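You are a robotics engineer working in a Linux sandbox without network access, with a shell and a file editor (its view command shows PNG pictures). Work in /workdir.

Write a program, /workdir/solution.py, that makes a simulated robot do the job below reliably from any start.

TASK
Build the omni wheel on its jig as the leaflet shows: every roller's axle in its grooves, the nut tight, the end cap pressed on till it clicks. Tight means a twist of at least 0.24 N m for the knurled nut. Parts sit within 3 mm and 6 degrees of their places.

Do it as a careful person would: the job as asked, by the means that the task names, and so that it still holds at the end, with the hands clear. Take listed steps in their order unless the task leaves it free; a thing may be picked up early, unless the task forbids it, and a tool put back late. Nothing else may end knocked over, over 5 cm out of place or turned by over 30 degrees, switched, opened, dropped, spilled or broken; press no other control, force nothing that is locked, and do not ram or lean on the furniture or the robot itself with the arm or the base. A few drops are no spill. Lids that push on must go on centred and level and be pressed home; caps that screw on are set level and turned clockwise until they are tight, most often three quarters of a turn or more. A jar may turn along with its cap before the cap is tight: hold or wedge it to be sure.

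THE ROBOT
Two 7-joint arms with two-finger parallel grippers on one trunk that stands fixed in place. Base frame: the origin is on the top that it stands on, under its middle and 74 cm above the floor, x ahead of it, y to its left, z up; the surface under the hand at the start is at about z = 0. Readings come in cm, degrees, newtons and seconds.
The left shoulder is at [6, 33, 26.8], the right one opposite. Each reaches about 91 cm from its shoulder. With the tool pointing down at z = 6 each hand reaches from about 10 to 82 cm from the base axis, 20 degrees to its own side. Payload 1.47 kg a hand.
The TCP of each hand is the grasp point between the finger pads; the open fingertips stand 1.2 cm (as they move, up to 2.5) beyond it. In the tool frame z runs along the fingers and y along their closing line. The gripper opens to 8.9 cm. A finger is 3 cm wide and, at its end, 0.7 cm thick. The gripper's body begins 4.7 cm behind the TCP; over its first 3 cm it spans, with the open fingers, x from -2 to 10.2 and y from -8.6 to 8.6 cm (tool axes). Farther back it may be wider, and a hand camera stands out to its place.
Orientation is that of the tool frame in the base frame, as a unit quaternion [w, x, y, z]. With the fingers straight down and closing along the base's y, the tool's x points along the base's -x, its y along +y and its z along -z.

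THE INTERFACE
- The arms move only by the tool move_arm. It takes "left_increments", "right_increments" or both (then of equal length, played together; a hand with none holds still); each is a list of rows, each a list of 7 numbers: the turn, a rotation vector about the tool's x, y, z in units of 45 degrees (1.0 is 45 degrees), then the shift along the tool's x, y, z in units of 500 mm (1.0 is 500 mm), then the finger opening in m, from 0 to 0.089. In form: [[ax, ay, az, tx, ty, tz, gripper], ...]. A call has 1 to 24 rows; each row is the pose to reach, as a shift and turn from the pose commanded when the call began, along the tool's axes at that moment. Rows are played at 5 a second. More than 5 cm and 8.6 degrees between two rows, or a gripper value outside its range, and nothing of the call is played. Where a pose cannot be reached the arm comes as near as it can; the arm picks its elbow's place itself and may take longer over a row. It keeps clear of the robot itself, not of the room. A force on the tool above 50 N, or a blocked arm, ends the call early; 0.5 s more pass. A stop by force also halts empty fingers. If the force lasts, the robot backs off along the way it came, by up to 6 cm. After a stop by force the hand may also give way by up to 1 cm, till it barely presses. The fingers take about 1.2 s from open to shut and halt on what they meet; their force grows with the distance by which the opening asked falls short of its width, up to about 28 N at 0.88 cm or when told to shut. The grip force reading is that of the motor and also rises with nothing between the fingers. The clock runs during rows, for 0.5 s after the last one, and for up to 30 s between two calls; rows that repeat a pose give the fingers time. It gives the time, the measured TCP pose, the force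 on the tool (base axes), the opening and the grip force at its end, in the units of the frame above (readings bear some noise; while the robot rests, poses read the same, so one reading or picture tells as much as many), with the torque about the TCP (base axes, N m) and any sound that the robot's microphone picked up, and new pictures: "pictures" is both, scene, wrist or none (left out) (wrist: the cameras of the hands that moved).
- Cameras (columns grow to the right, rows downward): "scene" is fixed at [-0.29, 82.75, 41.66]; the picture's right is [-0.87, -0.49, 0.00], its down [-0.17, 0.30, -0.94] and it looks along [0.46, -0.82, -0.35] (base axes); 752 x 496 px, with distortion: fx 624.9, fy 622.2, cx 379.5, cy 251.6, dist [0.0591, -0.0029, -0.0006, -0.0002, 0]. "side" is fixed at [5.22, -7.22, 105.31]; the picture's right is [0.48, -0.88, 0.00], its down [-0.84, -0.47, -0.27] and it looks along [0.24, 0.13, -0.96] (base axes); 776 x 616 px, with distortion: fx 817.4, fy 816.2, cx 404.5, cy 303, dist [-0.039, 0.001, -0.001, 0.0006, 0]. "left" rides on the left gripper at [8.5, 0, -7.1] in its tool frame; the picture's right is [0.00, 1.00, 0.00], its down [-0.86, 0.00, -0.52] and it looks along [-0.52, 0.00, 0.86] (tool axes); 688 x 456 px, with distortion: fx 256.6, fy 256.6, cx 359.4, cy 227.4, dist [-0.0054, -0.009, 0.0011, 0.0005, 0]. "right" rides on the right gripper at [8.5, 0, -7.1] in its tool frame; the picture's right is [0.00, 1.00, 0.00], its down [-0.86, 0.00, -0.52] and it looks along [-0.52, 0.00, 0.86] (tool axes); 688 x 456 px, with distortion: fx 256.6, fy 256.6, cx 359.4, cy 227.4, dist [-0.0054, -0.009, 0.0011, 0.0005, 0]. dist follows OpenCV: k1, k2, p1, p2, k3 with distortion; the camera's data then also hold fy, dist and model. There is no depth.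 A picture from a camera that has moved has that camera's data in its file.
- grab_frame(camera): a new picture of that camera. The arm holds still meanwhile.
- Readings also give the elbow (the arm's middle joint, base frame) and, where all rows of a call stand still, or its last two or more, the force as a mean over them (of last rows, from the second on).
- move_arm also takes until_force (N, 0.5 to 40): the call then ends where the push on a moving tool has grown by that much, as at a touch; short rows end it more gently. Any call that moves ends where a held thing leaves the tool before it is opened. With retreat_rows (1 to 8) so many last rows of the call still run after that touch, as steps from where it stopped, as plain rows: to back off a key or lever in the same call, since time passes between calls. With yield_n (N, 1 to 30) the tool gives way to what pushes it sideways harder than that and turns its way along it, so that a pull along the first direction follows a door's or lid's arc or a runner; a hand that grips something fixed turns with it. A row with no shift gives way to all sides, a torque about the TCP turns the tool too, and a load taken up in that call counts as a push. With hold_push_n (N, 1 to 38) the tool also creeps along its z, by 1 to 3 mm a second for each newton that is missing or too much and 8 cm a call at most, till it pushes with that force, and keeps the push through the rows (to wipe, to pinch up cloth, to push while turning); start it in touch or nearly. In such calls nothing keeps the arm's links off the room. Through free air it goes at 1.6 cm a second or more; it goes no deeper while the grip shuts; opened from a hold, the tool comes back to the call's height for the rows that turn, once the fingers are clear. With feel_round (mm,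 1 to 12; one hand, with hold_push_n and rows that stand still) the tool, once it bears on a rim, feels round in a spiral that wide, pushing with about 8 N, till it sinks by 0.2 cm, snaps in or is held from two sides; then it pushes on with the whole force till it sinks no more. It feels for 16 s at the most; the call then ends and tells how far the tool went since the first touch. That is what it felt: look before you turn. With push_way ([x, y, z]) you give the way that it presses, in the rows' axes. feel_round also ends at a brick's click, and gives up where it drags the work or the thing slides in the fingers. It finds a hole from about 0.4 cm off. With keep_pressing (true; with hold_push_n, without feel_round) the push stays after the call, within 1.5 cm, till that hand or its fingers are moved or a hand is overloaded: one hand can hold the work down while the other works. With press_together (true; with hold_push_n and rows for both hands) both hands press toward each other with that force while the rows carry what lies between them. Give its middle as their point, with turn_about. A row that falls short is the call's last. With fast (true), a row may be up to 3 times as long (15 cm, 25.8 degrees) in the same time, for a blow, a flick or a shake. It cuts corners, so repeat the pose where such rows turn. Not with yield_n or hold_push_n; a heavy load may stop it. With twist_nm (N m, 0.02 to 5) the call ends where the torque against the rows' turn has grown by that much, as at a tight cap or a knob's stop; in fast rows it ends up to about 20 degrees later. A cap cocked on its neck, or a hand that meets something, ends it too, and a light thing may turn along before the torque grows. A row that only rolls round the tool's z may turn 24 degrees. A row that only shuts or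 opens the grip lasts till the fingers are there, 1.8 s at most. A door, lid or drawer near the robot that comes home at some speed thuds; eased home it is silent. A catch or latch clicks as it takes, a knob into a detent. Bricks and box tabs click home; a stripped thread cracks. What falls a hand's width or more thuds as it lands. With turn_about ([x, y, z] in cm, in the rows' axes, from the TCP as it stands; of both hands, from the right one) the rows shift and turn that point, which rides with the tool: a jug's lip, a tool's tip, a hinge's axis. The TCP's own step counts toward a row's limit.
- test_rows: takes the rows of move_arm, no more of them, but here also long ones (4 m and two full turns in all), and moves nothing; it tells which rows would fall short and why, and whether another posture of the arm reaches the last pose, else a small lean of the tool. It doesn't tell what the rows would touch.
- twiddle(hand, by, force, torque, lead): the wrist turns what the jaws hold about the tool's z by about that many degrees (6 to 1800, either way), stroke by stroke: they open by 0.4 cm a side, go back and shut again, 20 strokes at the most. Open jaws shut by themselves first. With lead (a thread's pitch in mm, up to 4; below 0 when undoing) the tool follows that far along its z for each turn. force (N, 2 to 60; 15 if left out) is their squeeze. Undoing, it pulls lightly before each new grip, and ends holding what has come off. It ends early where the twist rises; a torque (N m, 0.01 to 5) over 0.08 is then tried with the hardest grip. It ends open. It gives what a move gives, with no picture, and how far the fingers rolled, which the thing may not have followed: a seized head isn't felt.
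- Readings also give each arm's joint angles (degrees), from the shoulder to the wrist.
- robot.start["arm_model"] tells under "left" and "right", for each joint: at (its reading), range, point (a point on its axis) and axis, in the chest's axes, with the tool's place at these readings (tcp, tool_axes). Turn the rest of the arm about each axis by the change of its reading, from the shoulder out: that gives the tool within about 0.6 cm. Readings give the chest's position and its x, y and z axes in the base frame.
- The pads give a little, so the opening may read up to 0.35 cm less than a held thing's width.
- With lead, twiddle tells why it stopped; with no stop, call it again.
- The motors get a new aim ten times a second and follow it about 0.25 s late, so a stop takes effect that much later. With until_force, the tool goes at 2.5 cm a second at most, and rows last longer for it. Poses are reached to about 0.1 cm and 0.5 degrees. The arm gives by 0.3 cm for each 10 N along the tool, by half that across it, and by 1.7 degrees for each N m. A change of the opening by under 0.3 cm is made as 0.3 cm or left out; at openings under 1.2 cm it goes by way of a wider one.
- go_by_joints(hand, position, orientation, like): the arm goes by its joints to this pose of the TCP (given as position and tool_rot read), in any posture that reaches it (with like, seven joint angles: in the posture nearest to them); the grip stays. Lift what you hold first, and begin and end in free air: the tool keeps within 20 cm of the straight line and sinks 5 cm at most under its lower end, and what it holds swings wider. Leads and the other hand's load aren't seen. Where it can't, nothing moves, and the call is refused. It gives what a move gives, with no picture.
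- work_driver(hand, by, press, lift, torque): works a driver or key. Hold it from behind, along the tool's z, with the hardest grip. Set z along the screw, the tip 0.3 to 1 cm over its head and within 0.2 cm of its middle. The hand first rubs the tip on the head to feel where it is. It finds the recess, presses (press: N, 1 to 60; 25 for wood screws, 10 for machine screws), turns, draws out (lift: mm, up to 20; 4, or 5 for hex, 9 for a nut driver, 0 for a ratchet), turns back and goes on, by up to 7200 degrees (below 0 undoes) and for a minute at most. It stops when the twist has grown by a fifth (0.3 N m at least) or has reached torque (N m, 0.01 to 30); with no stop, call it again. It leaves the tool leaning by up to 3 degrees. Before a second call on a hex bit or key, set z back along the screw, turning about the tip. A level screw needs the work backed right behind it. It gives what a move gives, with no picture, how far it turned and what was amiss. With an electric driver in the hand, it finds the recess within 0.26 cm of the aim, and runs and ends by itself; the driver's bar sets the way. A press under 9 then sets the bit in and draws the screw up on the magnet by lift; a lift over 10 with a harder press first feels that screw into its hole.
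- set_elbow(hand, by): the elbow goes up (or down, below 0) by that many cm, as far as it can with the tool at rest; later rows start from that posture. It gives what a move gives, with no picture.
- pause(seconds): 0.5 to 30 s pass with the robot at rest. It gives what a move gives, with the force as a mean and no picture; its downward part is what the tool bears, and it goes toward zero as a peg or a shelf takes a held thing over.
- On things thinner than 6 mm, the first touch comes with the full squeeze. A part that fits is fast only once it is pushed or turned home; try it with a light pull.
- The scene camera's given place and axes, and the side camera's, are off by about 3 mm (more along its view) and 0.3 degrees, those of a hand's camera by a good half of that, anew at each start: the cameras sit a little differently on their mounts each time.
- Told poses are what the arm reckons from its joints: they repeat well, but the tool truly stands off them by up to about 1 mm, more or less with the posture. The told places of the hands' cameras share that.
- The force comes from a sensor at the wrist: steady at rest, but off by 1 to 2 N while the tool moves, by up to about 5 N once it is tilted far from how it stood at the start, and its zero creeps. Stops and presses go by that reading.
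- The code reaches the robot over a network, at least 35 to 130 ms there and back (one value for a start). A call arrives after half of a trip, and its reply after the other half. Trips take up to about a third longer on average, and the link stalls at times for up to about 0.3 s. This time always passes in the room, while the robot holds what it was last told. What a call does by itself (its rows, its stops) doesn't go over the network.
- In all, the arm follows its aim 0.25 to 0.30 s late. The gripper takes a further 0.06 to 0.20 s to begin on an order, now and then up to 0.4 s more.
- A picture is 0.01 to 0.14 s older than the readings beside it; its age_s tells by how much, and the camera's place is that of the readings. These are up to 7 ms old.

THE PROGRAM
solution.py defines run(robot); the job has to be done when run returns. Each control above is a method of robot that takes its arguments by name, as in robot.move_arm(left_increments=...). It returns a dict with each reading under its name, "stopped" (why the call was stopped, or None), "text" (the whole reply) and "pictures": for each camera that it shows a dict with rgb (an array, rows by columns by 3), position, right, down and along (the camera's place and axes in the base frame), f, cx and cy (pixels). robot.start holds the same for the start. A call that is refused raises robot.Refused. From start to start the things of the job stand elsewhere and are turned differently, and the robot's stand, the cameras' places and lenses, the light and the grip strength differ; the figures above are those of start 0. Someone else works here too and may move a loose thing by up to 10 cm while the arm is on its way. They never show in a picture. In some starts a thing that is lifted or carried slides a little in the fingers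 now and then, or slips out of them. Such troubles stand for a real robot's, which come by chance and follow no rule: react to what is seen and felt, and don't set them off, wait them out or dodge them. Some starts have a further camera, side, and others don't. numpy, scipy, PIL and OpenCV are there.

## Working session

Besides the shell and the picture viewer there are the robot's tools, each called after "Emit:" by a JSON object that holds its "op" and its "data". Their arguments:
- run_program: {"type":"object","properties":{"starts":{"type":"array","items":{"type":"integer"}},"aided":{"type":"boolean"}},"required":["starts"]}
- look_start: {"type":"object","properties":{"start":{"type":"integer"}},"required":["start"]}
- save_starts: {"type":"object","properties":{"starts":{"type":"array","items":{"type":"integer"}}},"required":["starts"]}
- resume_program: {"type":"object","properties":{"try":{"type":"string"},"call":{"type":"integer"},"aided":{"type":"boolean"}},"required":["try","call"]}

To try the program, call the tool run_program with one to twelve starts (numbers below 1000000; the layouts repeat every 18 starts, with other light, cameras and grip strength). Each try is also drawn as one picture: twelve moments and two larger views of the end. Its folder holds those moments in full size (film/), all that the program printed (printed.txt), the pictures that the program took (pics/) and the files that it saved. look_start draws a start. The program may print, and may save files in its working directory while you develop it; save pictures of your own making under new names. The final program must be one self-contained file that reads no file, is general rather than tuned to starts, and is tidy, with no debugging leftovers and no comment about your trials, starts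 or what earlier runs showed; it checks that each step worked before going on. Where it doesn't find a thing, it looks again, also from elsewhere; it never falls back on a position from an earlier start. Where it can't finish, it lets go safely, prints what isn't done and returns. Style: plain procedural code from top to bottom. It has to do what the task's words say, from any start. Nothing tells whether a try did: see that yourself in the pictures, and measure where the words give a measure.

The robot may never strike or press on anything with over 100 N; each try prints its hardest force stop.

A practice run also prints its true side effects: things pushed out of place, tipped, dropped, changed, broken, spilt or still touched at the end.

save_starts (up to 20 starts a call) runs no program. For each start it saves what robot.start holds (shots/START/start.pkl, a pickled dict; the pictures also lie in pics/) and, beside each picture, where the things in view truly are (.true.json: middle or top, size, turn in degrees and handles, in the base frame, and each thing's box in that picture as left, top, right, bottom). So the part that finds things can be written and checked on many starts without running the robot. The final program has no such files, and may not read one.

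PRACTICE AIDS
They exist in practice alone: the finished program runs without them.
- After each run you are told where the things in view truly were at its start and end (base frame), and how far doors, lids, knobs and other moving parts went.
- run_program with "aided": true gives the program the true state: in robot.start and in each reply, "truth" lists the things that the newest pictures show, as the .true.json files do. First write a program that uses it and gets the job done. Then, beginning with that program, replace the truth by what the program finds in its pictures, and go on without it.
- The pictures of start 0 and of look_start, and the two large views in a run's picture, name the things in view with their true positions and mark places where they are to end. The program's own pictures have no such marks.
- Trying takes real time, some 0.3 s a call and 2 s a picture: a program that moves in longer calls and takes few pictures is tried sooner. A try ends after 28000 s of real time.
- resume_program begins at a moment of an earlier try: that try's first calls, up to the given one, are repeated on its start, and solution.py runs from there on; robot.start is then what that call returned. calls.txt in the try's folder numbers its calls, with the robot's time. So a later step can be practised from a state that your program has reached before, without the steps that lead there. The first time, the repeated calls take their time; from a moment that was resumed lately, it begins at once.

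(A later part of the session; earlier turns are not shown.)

```bash
cd /workdir; cat src/e_fit.py src/f_survey.py
```

```text
# ---------------------------------------------------------------- fitting shapes to pictures

COLOUR = {"jig": "grey", "hub": "steel", "inner spider": "blue", "middle spider": "grey", "outer spider": "orange",
          "roller": "dark", "washer": "steel", "nut": "dark", "cap": "red", "tray": "wood", "rest": "wood"}


def visible(thing, view, points, others):
    eye, seen = camera(view)[:3, 3], in_sight(view, points)
    for blocker in {id(t): t for t in [thing, *others]}.values():
        if rod_distance(blocker["pose"][:3, 3], thing["pose"][:3, 3], eye) < 14:
            seen[seen] = ~hides(blocker["kind"], blocker["pose"], points[seen], eye)
    return seen


def visible_edges(thing, view, others):
    """Pairs of close points along the edges that the view shows of a thing, in the thing's own frame."""
    points, along = outline(thing["kind"], thing["pose"], camera(view)[:3, 3])
    seen = visible(thing, view, points, others)
    return put(inv(thing["pose"]), np.stack([points, points + 0.2 * along])[:, seen])


def edges_in_picture(view, T, pairs):
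    """Pixels, normals and weights of edge points."""
    pixels, ahead = project(view, put(T, pairs))
    length = norm(ahead - pixels, axis=1) + 1e-6
    return pixels, (ahead - pixels)[:, ::-1] * [-1, 1] / length[:, None], np.minimum(length / 3, 1)


def nearest_edges(view, colour, pixels, normals, span):
    """How far along its normal each pixel is from a like edge of the picture, and whether there is one."""
    offsets = np.linspace(-span, span, int(5 * span) + 3)
    spots = pixels[:, None] + offsets[:, None] * normals[:, None]
    gx, gy = [sample(g, spots) for g in view["gradients"]]
    nx, ny = normals.T[:, :, None, None]
    across, along = norm(gx * nx + gy * ny, axis=2), norm(gy * nx - gx * ny, axis=2)
    contrast = across / (sample(view["image"], spots).mean(2) + 0.15)
    side = np.maximum(*[sample(view["colours"][colour], spots + s * normals[:, None]) for s in (-2, 2)])
    merit = np.sqrt(contrast) * (side + 0.3) * np.exp(-offsets ** 2 / (0.7 * span ** 2))
    merit *= (contrast > 0.025) & (along < 0.5 * across)
    merit = merit[:, 1:-1] * (across[:, 1:-1] > across[:, :-2]) * (across[:, 1:-1] >= across[:, 2:])
    rows, k = np.arange(len(pixels)), merit.argmax(1) + 1
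    wide = max(1, round(0.8 / (offsets[1] - offsets[0])))
    a, b, c = [across[rows, np.clip(k + d, 0, len(offsets) - 1)] for d in (-wide, 0, wide)]
    shift = np.clip(0.5 * (a - c) / np.minimum(a - 2 * b + c, -1e-9), -0.6, 0.6)
    return offsets[k] + shift * wide * (offsets[1] - offsets[0]), merit.max(1) > 0


def pixel_rates(view, points, centre, axes):
    """How the pixels of points move for each of the six steps of nudged() about a centre."""
    rate = np.stack([project(view, points + d) - project(view, points - d) for d in 0.01 * np.eye(3)], -1) / 0.02
    return np.concatenate([rate @ axes, np.radians(np.cross((points - centre)[:, None], rate)) @ axes], -1)


def fit(groups, views, slack, others=(), axes=np.eye(3), error=0.3, mount_too=False):
    """Fits groups of things, each moving as one, to the views. slack: how far they may be off in the six steps
    of nudged(); error: how far their edges may be off. With mount_too, the camera's mount is fitted as well."""
    hand, starts = views[0]["hand"], [group[0]["pose"] for group in groups]
    members = [(i, thing, inv(starts[i]) @ thing["pose"]) for i, group in enumerate(groups) for thing in group]
    mount, others = NOW[hand]["told mount"] if mount_too else MOUNT[hand], [*others, *itertools.chain(*groups)]
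    slack = np.r_[np.tile(slack, len(groups)), np.array([0.3, 0.3, 0.3, 0.4, 0.4, 0.4]) * mount_too] + 1e-5
    steps = np.array([np.zeros(6)] * len(groups) + [step_between(mount, MOUNT[hand], mount[:3, :3])])
    for stage, share in enumerate([2.3, 2.3, 1.6, 1.1, 0.8, 0.5, 0.3, 0.2, 0, 0]):
        if stage in (0, 5):
            sights = [(i, thing, view, visible_edges(thing, view, others)) for i, thing, _ in members for view in views]
        H, g = np.diag(slack ** -2), -steps.ravel() / slack ** 2
        for i, thing, view, pairs in sights:
            if pairs.shape[1] < 8:
                continue
            eye, T, points = camera(view), thing["pose"], put(thing["pose"], pairs[0])
            span = max(1.6, share * error * view["lens"]["f"] / norm(T[:3, 3] - eye[:3, 3]))
            pixels, normals, weight = edges_in_picture(view, T, pairs)
            miss, found = nearest_edges(view, COLOUR[thing["kind"]], pixels, normals, span)
            J = np.zeros((len(miss), *steps.shape))
            J[:, i] = np.einsum("nk,nkj->nj", normals, pixel_rates(view, points, groups[i][0]["pose"][:3, 3], axes))
            if mount_too:
                J[:, -1] = -np.einsum("nk,nkj->nj", normals, pixel_rates(view, points, eye[:3, 3], eye[:3, :3]))
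            J = J.reshape(len(miss), -1)
            weight = weight * found / (1 + (miss / (span / 3)) ** 2) / math.sqrt(1 + weight.sum() / 10) / 0.35 ** 2
            H, g = H + J.T @ (J * weight[:, None]), g + J.T @ (miss * weight)
        steps += np.linalg.solve(H, g).reshape(-1, 6)
        for i, thing, relative in members:
            thing["pose"] = nudged(starts[i], steps[i], axes) @ relative
        MOUNT[hand] = nudged(mount, steps[-1], mount[:3, :3])


def agreement(thing, views, others=()):
    """From 0 to 1: how far the views show the thing's edges and its colour where its pose puts them."""
    colour, sums = COLOUR[thing["kind"]], np.zeros(4)
    for view in views:
        pairs, points = visible_edges(thing, view, others), skin(thing)[:500]
        ray = camera(view)[:3, 3] - points
        points = points[visible(thing, view, points + 0.3 * ray / norm(ray, axis=1)[:, None], others)]
        if pairs.shape[1] and len(points):
            pixels, normals, weight = edges_in_picture(view, thing["pose"], pairs)
            miss, found = nearest_edges(view, colour, pixels, normals, 2)
            tint = sample(view["colours"][colour], project(view, points)).mean()
            sums += [weight @ (found * between(miss, -1.1, 1.1, 0.6)), weight.sum(), tint * weight.sum(), 1]
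    return sums[0] / (sums[1] + 3) * min(1, sums[2] / (sums[1] + 1e-6) / 0.5)


# ---------------------------------------------------------------- finding things on the table

PIXEL = 0.2
BARREL = np.array([(s * z, s * barrel(z)) for s in (1, -1) for z in np.linspace(-2.33, 2.33, 9)])
# Faces seen from above (height, outlines), the turn after which they repeat, and the height of the thing's origin.
FACES = {
    "jig": ([(0.81, [oblong(5.37, 5.37)])], 90, 0),
    "hub": ([(0.58, [circle(2.3)]), (5.89, [circle(1.2)]), (9.06, [circle(0.5)])], 5, 0),
    "inner spider": ([(1.65, [star(0), oblong(1.14, 1.14)])], 90, 0),
    "middle spider": ([(2.92, [star(45), oblong(1.14, 1.14)])], 90, 0),
    "outer spider": ([(0.9, [star(45), oblong(1.14, 1.14)])], 90, 0),
    "roller": ([(1.7, [BARREL])], 180, 1.7),
    "washer": ([(0.4, [circle(1.9), circle(0.6)])], 5, 0),
    "nut": ([(1.1, [circle(1.72)])], 5, 0),
    "cap": ([(0.9, [circle(1.1)])], 5, 0),
    "tray": ([(1.5, [oblong(9.2, 3.2)])], 180, 0),
}
# Parts that may have toppled: the height of their origin and the tilt of their axis when they lie, their half profile.
LYING = {"hub": (2.25, 101.6, [(0, 2.3), (0.6, 2.3), (0.6, 1.2), (5.8, 1.2), (5.8, 0.5), (8.9, 0.5)]),
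         "nut": (1.7, 90, [(0, 1.7), (1.4, 1.7)]), "cap": (1.09, 90, [(0, 1.09), (1.5, 1.09)])}


def plan_view(views, colour, height, low, high):
    """The views laid onto a level plane: a map of one colour, and the edge field."""
    xs, ys = [np.arange(a, b, PIXEL) for a, b in zip(low, high)]
    grid = np.dstack([*np.meshgrid(xs, ys), np.full((len(ys), len(xs)), height)])
    maps, total = np.zeros(grid.shape, np.float32), 1e-3
    for view in views:
        coarse, eye = cv2.resize(grid, None, fx=0.25, fy=0.25), camera(view)[:3, 3]
        weight = cv2.erode(in_sight(view, coarse).astype(np.float32), np.ones((3, 3)))
        weight *= (20 * (eye[2] - height)) ** 2 / norm(coarse - eye, axis=2) ** 4
        weight, pixels = cv2.resize(weight, grid.shape[1::-1])[..., None], project(view, grid)
        edges = edge_field(sample(view["image"], pixels), 0.06)
        maps += weight * np.dstack([sample(view["colours"][colour], pixels), edges])
        total = total + weight
    return maps / total


def template(loops, yaw):
    """Weights that score a plan view for a face: its colour inside and not around it, and its edges."""
    half = int(max(norm(loop, axis=1).max() for loop in loops) / PIXEL) + 5
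    loops = [np.round((loop @ pose(yaw=yaw)[:2, :2].T / PIXEL + half + 0.375) * 4).astype(np.int32) for loop in loops]
    mask = cv2.resize(cv2.fillPoly(np.zeros((8 * half + 4,) * 2, np.float32), loops, 1), (2 * half + 1,) * 2,
                      interpolation=cv2.INTER_AREA)
    ring = cv2.dilate(mask, np.ones((7, 7))) - mask
    field = edge_field(np.dstack([cv2.GaussianBlur(mask, (0, 0), 0.8) / 10] * 3), 0.1)
    return np.dstack([mask / mask.sum() - 0.5 * ring / ring.sum(), field / norm(field, axis=2).sum()])


def is_new(thing):
    """Whether a thing can be where it seems to be, and isn't one that is known already."""
    points = skin(thing)[:500]
    inside = sum(solid_at(shape(t["kind"]), put(inv(t["pose"] @ shape(t["kind"])["frame"]), points)).mean()
                 for t in built())
    return (inside < 0.25 and room_distance(points).min() > -1.5
            and all(norm((thing["pose"] - t["pose"])[:3, 3]) > 1.6 for t in known(thing["kind"])))


def candidates(kind, views, low, high, count, level=0, lying=False):
    """The likeliest poses of a new thing of a kind within a rectangle of the table."""
    (faces, period, origin), tilt = FACES[kind], 0
    if lying:
        origin, tilt, profile = LYING[kind]
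        faces, period = [(0.8 * origin, [np.vstack([profile, np.multiply(profile[::-1], [1, -1])])])], 360
    low, high, yaws = np.subtract(low, 9), np.add(high, 9), np.arange(0, period, 10 if kind == "roller" or lying else 5)
    scores = []
    for height, loops in faces:
        maps = plan_view(views, COLOUR[kind], height + level, low, high)
        scores.append(np.array([sum(cv2.filter2D(maps[..., c], -1, weights[..., c]) for c in range(3))[45:-45, 45:-45]
                                for weights in [template(loops, yaw) for yaw in yaws]]))
    scores = (np.mean(scores, 0) + np.min(scores, 0)) / 2
    best, found = scores.max(0), []
    while len(found) < count and best.max() > 0.25:
        row, column = np.unravel_index(best.argmax(), best.shape)
        place = [*(low + 9 + PIXEL * np.array([column, row])), origin + level]
        thing = {"kind": kind, "pose": pose(place, yaws[scores[:, row, column].argmax()], tilt), "score": best.max()}
        if is_new(thing):
            found.append(thing)
        cv2.circle(best, (int(column), int(row)), int((5 if kind == "tray" else 2) / PIXEL), 0, -1)
    return found


def toppled(thing):
    return thing["pose"][2, 2] < 0.7


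def refine(thing, views):
    """Fits a thing that lies loose and tells how well the views agree with it."""
    kind, start, others = thing["kind"], thing["pose"], [t for t in THINGS if t is not thing]
    views = sorted(views, key=lambda v: (not in_sight(v, start[None, :3, 3])[0], norm((camera(v) - start)[:3, 3])))[:3]

    def trial(T, slack, doubt=0):
        copy, heading = {**thing, "pose": T}, yaw_of(T @ pose(pitch=-90 * toppled(thing)))
        fit([[copy]], views, slack, others, pose(yaw=heading)[:3, :3])
        sunk = max(0, -0.25 - skin(copy)[:, 2].min())
        return agreement(copy, views, others) - doubt - sunk, copy["pose"]

    def best_of(trials):
        return max(trials, key=lambda option: option[0])

    turns = {"hub": (0, -15, 15, -30, 30, 45), "nut": (0, 15)}.get(kind, [0])
    if kind == "roller":
        slack = [0.5, 0.5, 0.5, 0, 12, 10]
        best = trial(start, slack)
        if best[0] < 0.65:
            place = [*best[1][:2, 3], max(1.75, best[1][2, 3])]
            best = best_of([best] + [trial(pose(place, yaw_of(best[1]), pitch), slack) for pitch in (0, -20, 20)])
    elif toppled(thing):
        best = best_of(trial(start @ pose(yaw=turn), [0.5, 0.5, 0.05, 8, 0.5, 8], 0.01 * (turn != 0)) for turn in turns)
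        if best[0] < 0.55:  # it may lie on something
            starts = [nudged(start, [0, 0, 0, *np.cross([0, 0, tilt], start[:3, 2])]) @ pose(yaw=turn)
                      for tilt in ((0, -20) if kind == "hub" else (0,)) for turn in turns]
            best = best_of([best] + [trial(T, [0.5, 0.5, 0.5, 8, 8, 8], 0.1) for T in starts])
    else:
        best = best_of(trial(start @ pose(yaw=turn), [0.5, 0.5, 0, 0, 0, 8], 0.01 * (turn != 0)) for turn in turns)
        if len(views) > 1 and kind in GRIPS and (best[0] < 0.6 or start[2, 3] > 1.2):  # it may lean on something
            tilts = [(0, 0), *circle(14 if "spider" in kind else 28, 8)[:8 * (best[0] < 0.45)]]
            starts = [nudged(best[1] @ pose([0, 0, 0.6]), [0, 0, 0, *tilt, 0]) @ pose([0, 0, -0.6]) for tilt in tilts]
            best = best_of([best] + [trial(T, [0.5, 0.5, 0.6, 8, 8, 8], 0.15 * (start[2, 3] < 1.2)) for T in starts])
    thing["pose"] = best[1]
    return best[0]


# ---------------------------------------------------------------- survey

WANTED = {"jig": 1, "tray": 2, "inner spider": 1, "middle spider": 1, "outer spider": 1, "roller": 8,
          "washer": 1, "nut": 1, "cap": 1, "hub": 1}
TABLE = (-3, -58), (56, 52)
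OUTSKIRTS = [((-9, -68), (-1, 75)), ((-3, 50), (68, 75)), ((54, -68), (68, 52)), ((-3, -68), (56, -56))]
VIEWPOINTS = (31, 0, 26), (22, 0, 26), (28, 180, 10), (16, 0, 40)  # x, turn and lean of the hands for a row of looks
SURE = 0.38   # agreement from which a thing counts as seen
CLEAR = 0.48  # agreement times score from which a find needs no look from elsewhere


def apart(a, b):
    return norm(a["pose"][:2, 3] - b["pose"][:2, 3])


def survey_views(viewpoint, near=None):
    """Looks down on the table from a row of places: all six, or the three nearest to a given y."""
    x, yaw, pitch = viewpoint
    stations = list(zip(["left"] * 3 + ["right"] * 3, (5, 21, 37, -5, -20, -35)))
    if near is not None:
        stations = [s for s in stations if s in sorted(stations, key=lambda s: abs(s[1] - near))[:3]]
    return [look(hand) for hand, y in stations if travel(hand, pose([x, y, 29], yaw, pitch) @ DOWN)]


def measure_room(views):
    """Finds where the table ends at the wall on the right and at the leaflet's foot."""
    table = plan_view(views, "table", 0, (15, -85), (70, 45))[..., 0]
    rows = np.flatnonzero(table[:, :int(25 / PIXEL)].mean(1) > 0.5)
    strip = cv2.blur(table, (1, int(42 / PIXEL)), borderType=cv2.BORDER_REPLICATE)[int(65 / PIXEL):int(105 / PIXEL)]
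    column = np.argmax(strip.min(0) < 0.1)
    row = strip[:, min(column + 3, strip.shape[1] - 1)].argmin()
    ROOM.update(wall=-85 + PIXEL * rows[0], leaflet=pose([15 + PIXEL * column - 0.4, -20 + PIXEL * row, 0]))


def detect(kind, views, low, high, levels, least=CLEAR, fallen=False):
    """Adds the missing things of a kind that the views show in a rectangle, standing or lying at the given levels."""
    before, finds = len(THINGS), []
    for lying in [False] + [True] * (fallen and kind in LYING):
        found = [t for level in levels for t in candidates(kind, views, low, high, WANTED[kind] + 3, level, lying)]
        finds += [(refine(t, views), t) for t in sorted(found, key=lambda t: -t["score"])[:WANTED[kind] + 4]]
    for merit, thing in sorted(finds, key=lambda find: -find[0] * find[1]["score"]):
        log("detect", kind, describe(thing), "score %.2f merit %.2f" % (thing["score"], merit))  # dbg
        if len(known(kind)) < WANTED[kind] and merit > SURE and merit * thing["score"] > least and is_new(thing):
            THINGS.append(thing)
    return len(THINGS) > before


def add_rest(washer, views):
    """The wooden rest under the washer shows by its two ends."""
    yaws = range(0, 180, 5)
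    ends = np.array([put(pose(washer["pose"][:3, 3], yaw), oblong(2.25, 0.55) @ np.eye(2, 3)) for yaw in yaws])
    wood = sum(sample(view["colours"]["wood"], project(view, ends)) * in_sight(view, ends) for view in views).sum(1)
    THINGS.append({"kind": "rest", "pose": pose(washer["pose"][:3, 3] * [1, 1, 0], yaws[wood.argmax()])})


def calibrate(hand, far):
    """Finds the true mount of a hand's camera from looks at the jig from all round; gives the jig's pose by it."""
    jig, near = known("jig")[0], []
    for yaw in (0, -90, 180, 90) if hand == "left" else (0, 90, 180, -90):
        T = pose(jig["pose"][:3, 3], yaw) @ pose([3, 0, 14]) @ DOWN
        if travel(hand, T) and not move(hand, T):
            near.append(look(hand))
    views, marks = near + [view for view in far if view["hand"] == hand], [dict(thing) for thing in THINGS]
    for error in (0.45, 0.25, 0.12):
        fit([[t] for t in marks], views, [0.4, 0.4, 0, 0, 0, 3], error=error, mount_too=True)
        marks[1:] = [t for t in marks[1:] if error > 0.4 or agreement(t, views) > 0.3]
    log("calibrate", hand, len(near), step_between(NOW[hand]["told mount"], MOUNT[hand], MOUNT[hand][:3, :3]).round(3),  # dbg
        [(describe(t), round(agreement(t, near), 2)) for t in marks])  # dbg
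    return marks[0]["pose"]


def survey():
    """Finds the room, the jig and the parts, and brings both hands and their cameras into one frame."""
    ROOM.update(wall=-53.0, leaflet=pose([43, 0, 0]))  # narrow bounds for the arms until the room is measured
    views = []
    for viewpoint in VIEWPOINTS:
        views += survey_views(viewpoint)
        measure_room(views)
        found = [(refine(jig, views), jig) for jig in candidates("jig", views, *TABLE, 2)]
        log("jig", [(round(m, 2), describe(t)) for m, t in found])  # dbg
        if found and max(merit for merit, _ in found) > SURE:
            break
    else:
        raise RuntimeError("the jig is not to be found")
    THINGS.append(max(found, key=lambda find: find[0])[1])
    for kind in ("inner spider", "middle spider", "outer spider"):
        THINGS.extend(candidates(kind, views, *TABLE, 1))
    jigs = [calibrate(hand, views) for hand in HANDS]
    for hand, jig in zip(HANDS, jigs):
        NOW[hand]["offset"] = (np.mean(jigs, 0) - jig)[:3, 3]
        note_aim(hand, nudged(aimed(hand), NOW[hand]["offset"]))
    for view in views:
        view["tool"] = nudged(view["tool"], NOW[view["hand"]]["offset"])
    THINGS[:] = [{"kind": "jig", "pose": nudged(jigs[0], step_between(*jigs) / 2), "built": True}]
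    for kind in list(WANTED)[1:]:
        detect(kind, views, *TABLE, [1.0 * (kind == "washer")])
    for washer in known("washer"):
        add_rest(washer, views)
    for kind in GRIPS:
        if len(known(kind)) < WANTED[kind]:
            search(kind)


def search(kind, near=None):
    """Looks for the missing things of a kind on the table and on the wheel: from near a place, then from all sides."""
    middle, top, seen = built()[0]["pose"][:2, 3], max(skin(thing)[:, 2].max() for thing in built()), []
    areas = [(*TABLE, [0, 1.0]), (middle - 8, middle + 8, [*np.arange(0.8, top, 0.9)])]
    outskirts = [(*strip, [0]) for strip in OUTSKIRTS]
    for viewpoint, y in [(VIEWPOINTS[0], near)] * (near is not None) + [(point, None) for point in VIEWPOINTS]:
        views = survey_views(viewpoint, y)
        draw("search", [], views)  # dbg
        seen += views
        if views and any(detect(kind, views, *area, fallen=True) for area in areas + outskirts * (y is None)):
            return True
    return bool(seen) and any(detect(kind, seen, *area, least=0, fallen=True) for area in areas[::-1] + outskirts)
```

```bash
cd /workdir; cat src/g_pick.py
```

```text
# ---------------------------------------------------------------- picking up

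# Width between the fingers, height of the grip on the part, how far the fingertips go beyond it, and turns.
GRIPS = {
    "hub": (2.17, 4.3, 1.5, range(0, 360, 90)),
    "inner spider": (4.84, 1.27, 0.75, range(0, 360, 90)),
    "middle spider": (4.84, 2.54, 1.0, range(45, 360, 90)),
    "outer spider": (4.84, 0.5, 0.3, range(45, 360, 90)),
    "roller": (2.75, 0, 0.65, (0, 180)),
    "washer": (3.8, 0.2, 0.5, range(0, 360, 15)),
    "nut": (3.46, 0.7, 0.45, range(15, 360, 30)),
    "cap": (2.2, 0.7, 0.35, range(0, 360, 15)),
}
AXLE = 6.0    # a roller that is hemmed in can be taken by the ends of its axle
HOVER = 5.5
REGRIP = 40   # cost of having to put a part down and take it anew


def obstacles(place, things):
    """Points on the room and on things around a place, thinned out with their distance."""
    grid = place * [1, 1, 0] + np.mgrid[-15:15:0.6, -15:15:0.6, 0.3:20:0.6].reshape(3, -1).T
    points = np.vstack([grid[abs(room_distance(grid) + 0.1) < 0.4]] + [skin(thing) for thing in things])
    points = points[norm(points[:, :2] - place[:2], axis=1) < np.minimum(16, 6.5 + 1.6 * points[:, 2])]
    cell = np.where(norm(points - place, axis=1) < 5.5, 0.2, 0.5)[:, None]
    return points[np.unique((points // cell + 512) @ [1 << 20, 1 << 10, 1], return_index=True)[1]]


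def gripper_gap(T, opening, points):
    """The least gap between the points and the gripper on its way along its own axis to T."""
    low, high = gripper_boxes(opening)
    x, y, z = put(inv(T), points).T.astype(np.float32)
    near = (x > -6) & (x < 11.5) & (abs(y) < 9.5) & (z < np.where((abs(x) < 3) & (abs(y) < opening / 2 + 3), 4, -1))
    x, y, z = x[near, None], y[near, None], z[near, None]
    outside = np.array([np.maximum(x - high[:, 0], low[:, 0] - x),
                        np.maximum(y - high[:, 1], low[:, 1] - y), z - high[:, 2]])
    return (norm(np.maximum(outside, 0), axis=0) + np.minimum(outside.max(0), 0)).min(initial=2)


def grip_choices(kind):
    """Grips on a kind of part: cost, whether it only serves to shift it, width, turn, leans and place on the pads."""
    closed, _, beyond, yaws = GRIPS[kind]
    leaning = [(pitch, shift) for pitch in (-15, 15, -30, 30, -45, 45) for shift in (0, math.copysign(0.9, pitch))]
    choices = [(closed, yaw, pitch, 0, shift, beyond) for yaw in yaws for pitch, shift in [(0, 0)] + leaning]
    if kind in LYING:
        choices += [(closed, yaw, side * pitch, 0, side * shift, min(beyond, 0.7)) for yaw in yaws for side in (1, -1)
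                    for pitch, shift in ((55, 0), (62, 0), (70, 0), (132, -0.9))]
    if "spider" in kind:  # leaning fingers reach the floors of the notches with one corner
        choices = [(closed, yaw, 0, 0, 0, beyond) for yaw in yaws] + [
            (3.98, yaw, 28 * side, 0, 1.2 * side, 0.27) for yaw in yaws for side in (1, -1)]
    if kind == "roller":
        leaning += [(0, 0), (0, -0.8), (0, 0.8)]
        choices = [(closed, yaw, pitch, roll, shift, depth) for yaw in yaws for pitch, shift in leaning
                   for roll in (0, -12, 12, -24, 24, -36, 36) for depth in (beyond, 0.3)]
        choices += [(closed, yaw, pitch, roll, shift, depth) for yaw in yaws for pitch in (0, -15, 15)
                    for roll in (0, -12, 12) for shift in (0, -1.25, 1.25) for depth in (0.3, 0, -0.3)]
        choices += [(AXLE, yaw, pitch, 0, shift, 0.6) for yaw in (90, -90) for pitch, shift in leaning]
    for across, yaw, pitch, roll, shift, depth in set(choices):
        poor = across != closed or pitch != 0 or abs(shift) > 1 or depth < 0.2
        cost = 0.3 * abs(pitch) + 0.4 * abs(roll) + 15 * abs(shift) + 60 * max(0, beyond - depth) * (kind == "roller")
        yield cost + REGRIP * poor + 15 * (across == AXLE), poor, across, yaw, pitch, roll, shift, depth


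def grasps(thing, choice, points):
    """The tool pose for a choice of grip, with each opening at which the fingers get there clear of the points."""
    kind, (cost, poor, closed, yaw, pitch, roll, shift, depth) = thing["kind"], choice
    height = 2.7 if kind == "hub" and toppled(thing) else GRIPS[kind][1]
    T = thing["pose"] @ pose([0, 0, height], yaw, pitch, roll) @ DOWN @ pose([shift, 0, depth - fingertip(closed)])
    tips = put(T, np.c_[oblong(1.5, closed / 2 + 0.9), np.full(4, fingertip(closed))])
    short = max(0, 0.12 - tips[:, 2].min()) / -T[2, 2]
    if T[2, 2] > -0.65 or depth - short < {"washer": 0.05, "roller": min(0.25, depth)}.get(kind, 0.15):
        return
    T, cost = backed(T, short), cost + 60 * short + 60 * abs(T[2, 1]) * toppled(thing)
    for play in (1.6, 0.8):
        gap = gripper_gap(T, closed + play, points)
        gap = min(gap, gripper_gap(T, closed, points) + 0.1) if gap > 0.03 else gap
        if gap > 0.03:
            yield {"cost": cost + 6 * (play < 1) + 150 * max(0, 0.6 - gap) ** 2,
                   "tool": T, "closed": closed, "opening": closed + play, "poor": poor}
        if gap > 0.5 or gap < -0.45:
            break


def backed(T, distance):
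    return T @ pose([0, 0, -distance])


def plan_grasp(thing, things, handicap):
    """The best grip on a thing that lies among others and the hand for it, given a further cost for each hand."""
    best, place = {"cost": 400, "hand": None, "thing": thing}, thing["pose"][:3, 3]
    if thing["kind"] == "roller":
        axle = thing["pose"][:3, 0]
        thing["pose"] = pose(place, yaw_of(thing["pose"]), -math.degrees(math.atan2(axle[2], norm(axle[:2]))))
    handicap = {hand: handicap.get(hand, 0) + norm(place[:2] - ARM[hand]["point"][0, :2]) / 8 for hand in HANDS}
    points = obstacles(place, [t for t in things if t is not thing])
    for choice in sorted(grip_choices(thing["kind"])):
        if choice[0] + min(handicap.values()) > best["cost"]:
            break
        for way, hand in itertools.product(grasps(thing, choice, points), HANDS):
            T, cost = way["tool"], way["cost"] + handicap[hand]
            for step in [step_between(T, tried) for side, tried in TRIED if side == hand]:
                cost += 20 * (norm(step) < 3) + 8 * (norm(step[:3]) < 2)
            if cost < best["cost"]:
                cost += postures(hand, [above(backed(T, HOVER)), backed(T, HOVER), T])[1].min(initial=1000)
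            if cost < best["cost"]:
                best.update(way, cost=cost, hand=hand)
    log("plan", thing["kind"], describe(thing), "cost %.0f" % best["cost"], best["hand"], best["hand"] and (step_between(thing["pose"], best["tool"] @ DOWN, thing["pose"][:3, :3])[:3].round(1), Rotation.from_matrix((inv(thing["pose"]) @ best["tool"] @ DOWN)[:3, :3]).as_euler("ZYX", degrees=True).round(), round(best["opening"], 2), "POOR" * best["poor"]))  # dbg
    return best


def clear_to_go(hand, T):
    """Whether the arm can go straight on to T with the gripper clear of everything."""
    q, ok = reach(hand, joints(hand)[None], T, 10)
    points, way = obstacles(T[:3, 3], THINGS), [nudged(T, s * step_between(T, tool(hand))) for s in (0, 0.3, 0.6)]
    return (ok[0] and posture_cost(hand, q)[0] < 100 and clear_of_other(hand, q, joints(other(hand)))
            and all(gripper_gap(place, NOW[hand]["opening"], points) > 1 for place in way))


def side_look(hand):
    """A look from a little to one side; the hand comes back."""
    here, views = aimed(hand), []
    for x, y in ((-5, 5), (-5, -5), (-7, 0), (0, 6), (0, -6)):
        if not views and clear_to_go(hand, here @ pose([x, y, -1.5])):
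            views = [] if move(hand, here @ pose([x, y, -1.5])) else [look(hand)]
            move(hand, here)
    return views


def forget(thing):
    THINGS[:] = [t for t in THINGS if t is not thing]


def find_again(thing, views=()):
    """Looks for a thing that isn't where it was: close by in the given views, then all over the table."""
    log("LOST", thing["kind"], describe(thing))  # dbg
    forget(thing)
    place = thing["pose"][:2, 3]
    if not (views and detect(thing["kind"], views, place - 5, place + 5, [0, 1.0], fallen=True)):
        search(thing["kind"], place[1])


def holds(hand):
    return bool(NOW[hand]["thing"]) and abs(width(hand) - NOW[hand]["closed"] + 0.1) < 0.4


def let_go(hand):
    """Opens the fingers a little and draws the hand back."""
    grip(hand, min(8.9, max(width(hand), NOW[hand]["closed"]) + 0.6))
    NOW[hand]["thing"] = None
    move(hand, backed(aimed(hand), 2), step=0.5)
    move(hand, raised(aimed(hand), 4))


def check_load(hand):
    """Whether the hand still has its part; if not, looks for the part, first below the hand."""
    thing = NOW[hand]["thing"]
    if holds(hand):
        return True
    print(f"The {thing['kind']} has slipped out of the fingers; looking for it.")
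    thing["pose"], NOW[hand]["thing"], NOW["dropped by"] = tool(hand), None, hand
    find_again(thing)
    return False


def pick(plan):
    """Looks at a thing closely and grips it. Tells whether the hand has it."""
    thing, hand, T, closed = plan["thing"], plan["hand"], plan["tool"], plan["closed"]
    before, grasp = thing["pose"], inv(thing["pose"]) @ T
    if not travel(hand, backed(T, HOVER), T) or move(hand, backed(T, HOVER), plan["opening"]):
        TRIED.extend([(hand, T)] * 4)
        return False
    was = describe(thing)  # dbg
    for twice in [False] * (thing["kind"] not in ("roller", "hub") and not toppled(thing)) + [True]:
        thing["pose"], views = before, (side_look(hand) if twice else []) + [look(hand)]
        merit = refine(thing, views)
        if merit > SURE:
            break
    log("pick", was, "->", describe(thing), "merit %.2f" % merit, versus(thing))  # dbg
    draw("pick", [thing], views)  # dbg
    if merit < SURE:
        find_again(thing, views)
        return False
    T, change = thing["pose"] @ grasp, step_between(before, thing["pose"])
    gap = gripper_gap(T, plan["opening"], obstacles(T[:3, 3], [t for t in THINGS if t is not thing]))
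    if norm(change[:3]) > 0.6 or norm(change[3:5]) > 8 or abs(change[5]) > 16 or gap < -0.05:
        log("NOTE plan anew", change, round(gap, 2))  # dbg
        return False
    TRIED.append((hand, T))
    if move(hand, backed(T, 2.5)) or (move(hand, T, step=0.3, until_force=5) and norm((tool(hand) - T)[:3, 3]) > 0.3):
        log("NOTE not reached", step_between(T, tool(hand)), forces(hand))  # dbg
        move(hand, backed(aimed(hand), 3), step=1)
        return False
    grip(hand, max(1.25, closed - 1.1))
    log("gripped", forces(hand), NOW["reply"][hand + "_gripper_force"], step_between(T, tool(hand)))  # dbg
    reached = nudged(T, step_between(T, tool(hand), T[:3, :3]) * [1, 0, 1, 0, 1, 0], T[:3, :3])
    NOW[hand].update(thing=thing, held=inv(reached) @ thing["pose"], closed=closed, origin=thing["pose"])
    if not holds(hand):
        log("NOTE bad grip")  # dbg
        let_go(hand)
    return holds(hand)


def lift_out(hand):
    """Lifts the part that has just been gripped. Tells whether the hand still has it."""
    thing = NOW[hand]["thing"]
    move(hand, backed(aimed(hand), 3), step=1)
    if room_distance(skin(thing) * [1, 1, 0] + [0, 0, 9.7]).min() < 1 and thing["pose"][0, 3] < 20:
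        move(hand, nudged(aimed(hand), [4, 0, 1]), step=1)  # out from under the plate on the mast
    lift(hand)
    return check_load(hand)


def check_grip(hand, view):
    """Measures how the part sits in the fingers, where it may have slid, and tells how well the view agrees."""
    thing, axes = NOW[hand]["thing"], view["tool"][:3, :3]
    turns = [0.5, 0.7 if thing["kind"] == "roller" else 2, 1.5]
    sinks = np.arange(0.3, 3.3 if thing["kind"] == "hub" else 1.3, 0.4)
    guesses = [([0, 0, 0], [0.07, 0.05, 0.03, *turns], 0)]
    guesses += [([0, 0, z], [0.04, 0.05, 0.3, *turns], 0.05) for z in sinks]
    guesses += [([x, 0, z, 0, pitch, 0], [0.2, 0.05, 0.2, 0.5, 6, 1.5], 0.09)
                for pitch in (0, -10, 10, -22, 22) for x in (0, -0.6, 0.6) for z in [-0.4, 0, *sinks[1:]]]
    best = {"merit": -1}
    for count, (start, slack, doubt) in enumerate(guesses):
        if count > len(sinks) and best["merit"] > 0.5:
            break
        trial = {**thing, "pose": nudged(view["tool"] @ NOW[hand]["held"], start, axes)}
        fit([[trial]], [view], slack, built(), axes, 0.15)
        trial["merit"] = agreement(trial, [view], built()) - doubt
        trial["count"] = count  # dbg
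        best = max(best, trial, key=lambda t: t["merit"])
    thing["pose"], held = best["pose"], inv(view["tool"]) @ best["pose"]
    log("  grip", step_between(NOW[hand]["held"], held), "merit %.2f" % best["merit"], best["count"], versus(thing))  # dbg
    if best["merit"] > SURE:
        NOW[hand]["held"] = held
    return best["merit"]


def best_turn(hand, thing, held, target, leans, height):
    """Of a held part's poses that look alike at the target, the one that suits the arm and leaves the gripper
    most room when the part is a given height above it: cost, room and turn."""
    if thing["kind"] == "roller":
        roll = math.degrees(math.atan2(-held[2, 1], -held[2, 2]))
        turns = [(abs(lean - leans[0]) / 2, pose(roll=lean) @ pose(yaw=flip) @ pose(roll=roll))
                 for lean in leans for flip in (0, 180)]
    else:
        turns = [(0, pose(yaw=yaw)) for yaw in range(0, 360, 45 if thing["kind"] in ("washer", "nut", "cap") else 90)]
    options, points = [], obstacles(target[:3, 3], [t for t in THINGS if t is not thing])
    across = AXLE if thing["kind"] == "roller" and abs(held[1, 0]) > 0.7 else GRIPS[thing["kind"]][0]
    for cost, turn in turns:
        T = target @ turn @ inv(held)
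        gap = gripper_gap(raised(T, height), across + 0.6, points)
        costs = postures(hand, [above(T), raised(T, 6), T])[1]
        options.append((cost + costs.min(initial=1000) + 100 * max(0, 0.5 - gap) ** 2, gap, turn))
    return min(options, key=lambda option: option[0])


def finished_wheel():
    return {"kind": "wheel", "pose": known("jig")[0]["pose"]}


def free_spots(hand, near):
    """Places on the table with room all round for the held part, best near a point and in reach of both hands."""
    thing = NOW[hand]["thing"]
    spots = np.mgrid[14:54:1.0, -44:44:1.0, 8:9].reshape(3, -1).T
    points = np.vstack([skin(t)[::7, :2] for t in [*THINGS, finished_wheel()] if t is not thing])
    room = np.minimum(cKDTree(points).query(spots[:, :2])[0], room_distance(spots) - 4)
    room -= 6.2 if "spider" in thing["kind"] else 3.2
    cost = 15 * np.maximum(0, 2 - room) ** 2 + 1000 * (room < 0.3) + norm(spots[:, :2] - near, axis=1) / 4
    cost += 3 * np.maximum(0, 14.5 - norm(spots[:, :2] - finished_wheel()["pose"][:2, 3], axis=1)) ** 2
    for side in HANDS:
        far = norm(spots[:, :2] - ARM[side]["point"][0, :2], axis=1)
        cost += ((far < 28) | (far > 62)) * (1000 if side == hand else REGRIP)
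    found = []
    for spot in spots[np.argsort(cost)[:(cost < 1000).sum()]] * [1, 1, 0]:
        if len(found) < 14 and all(norm(spot - earlier) > 4 for earlier in found):
            found.append(spot)
    return [spot + [0, 0, 1.39 * (thing["kind"] == "roller")] for spot in found]


def stance(hand):
    """The held part's pose in the tool frame. For one that was gripped lying, a pose that leans less from the tool
    and stands on the lowest point of part and fingers: let go like that, the part rocks onto its foot."""
    held, kind = NOW[hand]["held"], NOW[hand]["thing"]["kind"]
    lean = math.degrees(math.atan2(held[0, 2], -held[2, 2]))
    if kind not in LYING or abs(lean) < 48:
        return held
    frame = nudged(held, [0, 0, 0, 0, lean - math.copysign(42, lean), 0])
    tips = [[x, 0, fingertip(width(hand)) + 0.1] for x in (-1.6, 1.6)]
    return frame @ pose([0, 0, put(inv(frame), np.vstack([put(held, shape(kind)["skin"]), tips]))[:, 2].min()])


def put_down(hand, target, held):
    T = target @ inv(held)
    if not move(hand, raised(T, 0.6), step=0.4, until_force=5):
        move(hand, raised(T, -0.5), step=0.08, until_force=3)
    log("  set down", step_between(target, tool(hand) @ held), forces(hand))  # dbg
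    actual = T @ NOW[hand]["held"]
    lying = actual if actual[2, 2] < 0.5 else target
    NOW[hand]["thing"].update({"pose": lying, "tries": 0, "hard": False, "in the way": False})
    let_go(hand)


def low_way(hand, target):
    """Tool poses that take the gripped part straight to the target, just over what lies between, or None."""
    thing, start = NOW[hand]["thing"], aimed(hand)
    step = step_between(start, target @ inv(NOW[hand]["held"]))
    way = [nudged(start, share * step) for share in np.linspace(0, 1, 2 + int(norm(step[:3])))]
    points = np.vstack([obstacles(T[:3, 3], [t for t in THINGS if t is not thing]) for T in way[::-4] + way[:1]])
    swept = np.vstack([put(T @ inv(start), skin(thing)[:300]) for T in way])
    under = (cKDTree(swept[:, :2]).query(points[:, :2])[0] < 0.8) & (points[:, 2] < 8)
    least = points[under, 2].max(initial=0) - swept[:, 2].min() + 0.6
    for height in np.arange(max(least, 0.6), 4.5):
        lifted, q = [raised(T, height) for T in way], joints(hand)[None]
        for T in [*lifted, raised(way[-1], height / 2), way[-1]]:
            q, ok = reach(hand, q, T, 5)
            if not (ok[0] and posture_cost(hand, q)[0] < 1000 and clear_of_other(hand, q, joints(other(hand)))):
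                return None
            if gripper_gap(T, width(hand) + 0.3, points) < 0.4:
                break
        else:
            return lifted
    return None


def shift_aside(hand):
    """Carries a part that has a poor grip low over the table to a free spot. Tells whether the hand is rid of it."""
    thing = NOW[hand]["thing"]
    for spot in free_spots(hand, thing["pose"][:2, 3]):
        target = pose(spot, yaw_of(thing["pose"]))
        way = low_way(hand, target)
        log("  low way", spot, way and round(way[0][2, 3] - aimed(hand)[2, 3], 1))  # dbg
        if way:
            stopped = move(hand, way[0], step=0.5) or move(hand, way[-1], step=0.5, until_force=6)
            if check_load(hand) and not stopped:
                put_down(hand, target, NOW[hand]["held"])
            break
    return not holds(hand)


def set_down(hand):
    """Puts the held part down on a free spot of the table, or else back where it came from."""
    thing, state = NOW[hand]["thing"], NOW[hand]
    for place in [pose(spot, yaw) for spot in free_spots(hand, [30, 0]) for yaw in (0, 45)] + [None]:
        held = state["held"] if place is None else stance(hand)
        cost, _, turn = (0, 0, None) if place is None else best_turn(hand, thing, held, place, [0], 0)
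        target = state["origin"] if place is None else place @ turn
        log("  spot", target[:3, 3], "cost %.0f" % cost)  # dbg
        if not holds(hand) or (cost < 60 and travel(hand, target @ inv(held))):
            break
    else:
        target = nudged(state["origin"], [*(tool(hand) - state["origin"])[:2, 3], 0])
    if holds(hand):
        move(hand, raised(target @ inv(held), 4.5), until_force=8)
    if check_load(hand):
        view = look(hand)
        check_grip(hand, view)
        draw("aside", [thing], [view])  # dbg
        put_down(hand, target, state["held"] if place is None else stance(hand))
```

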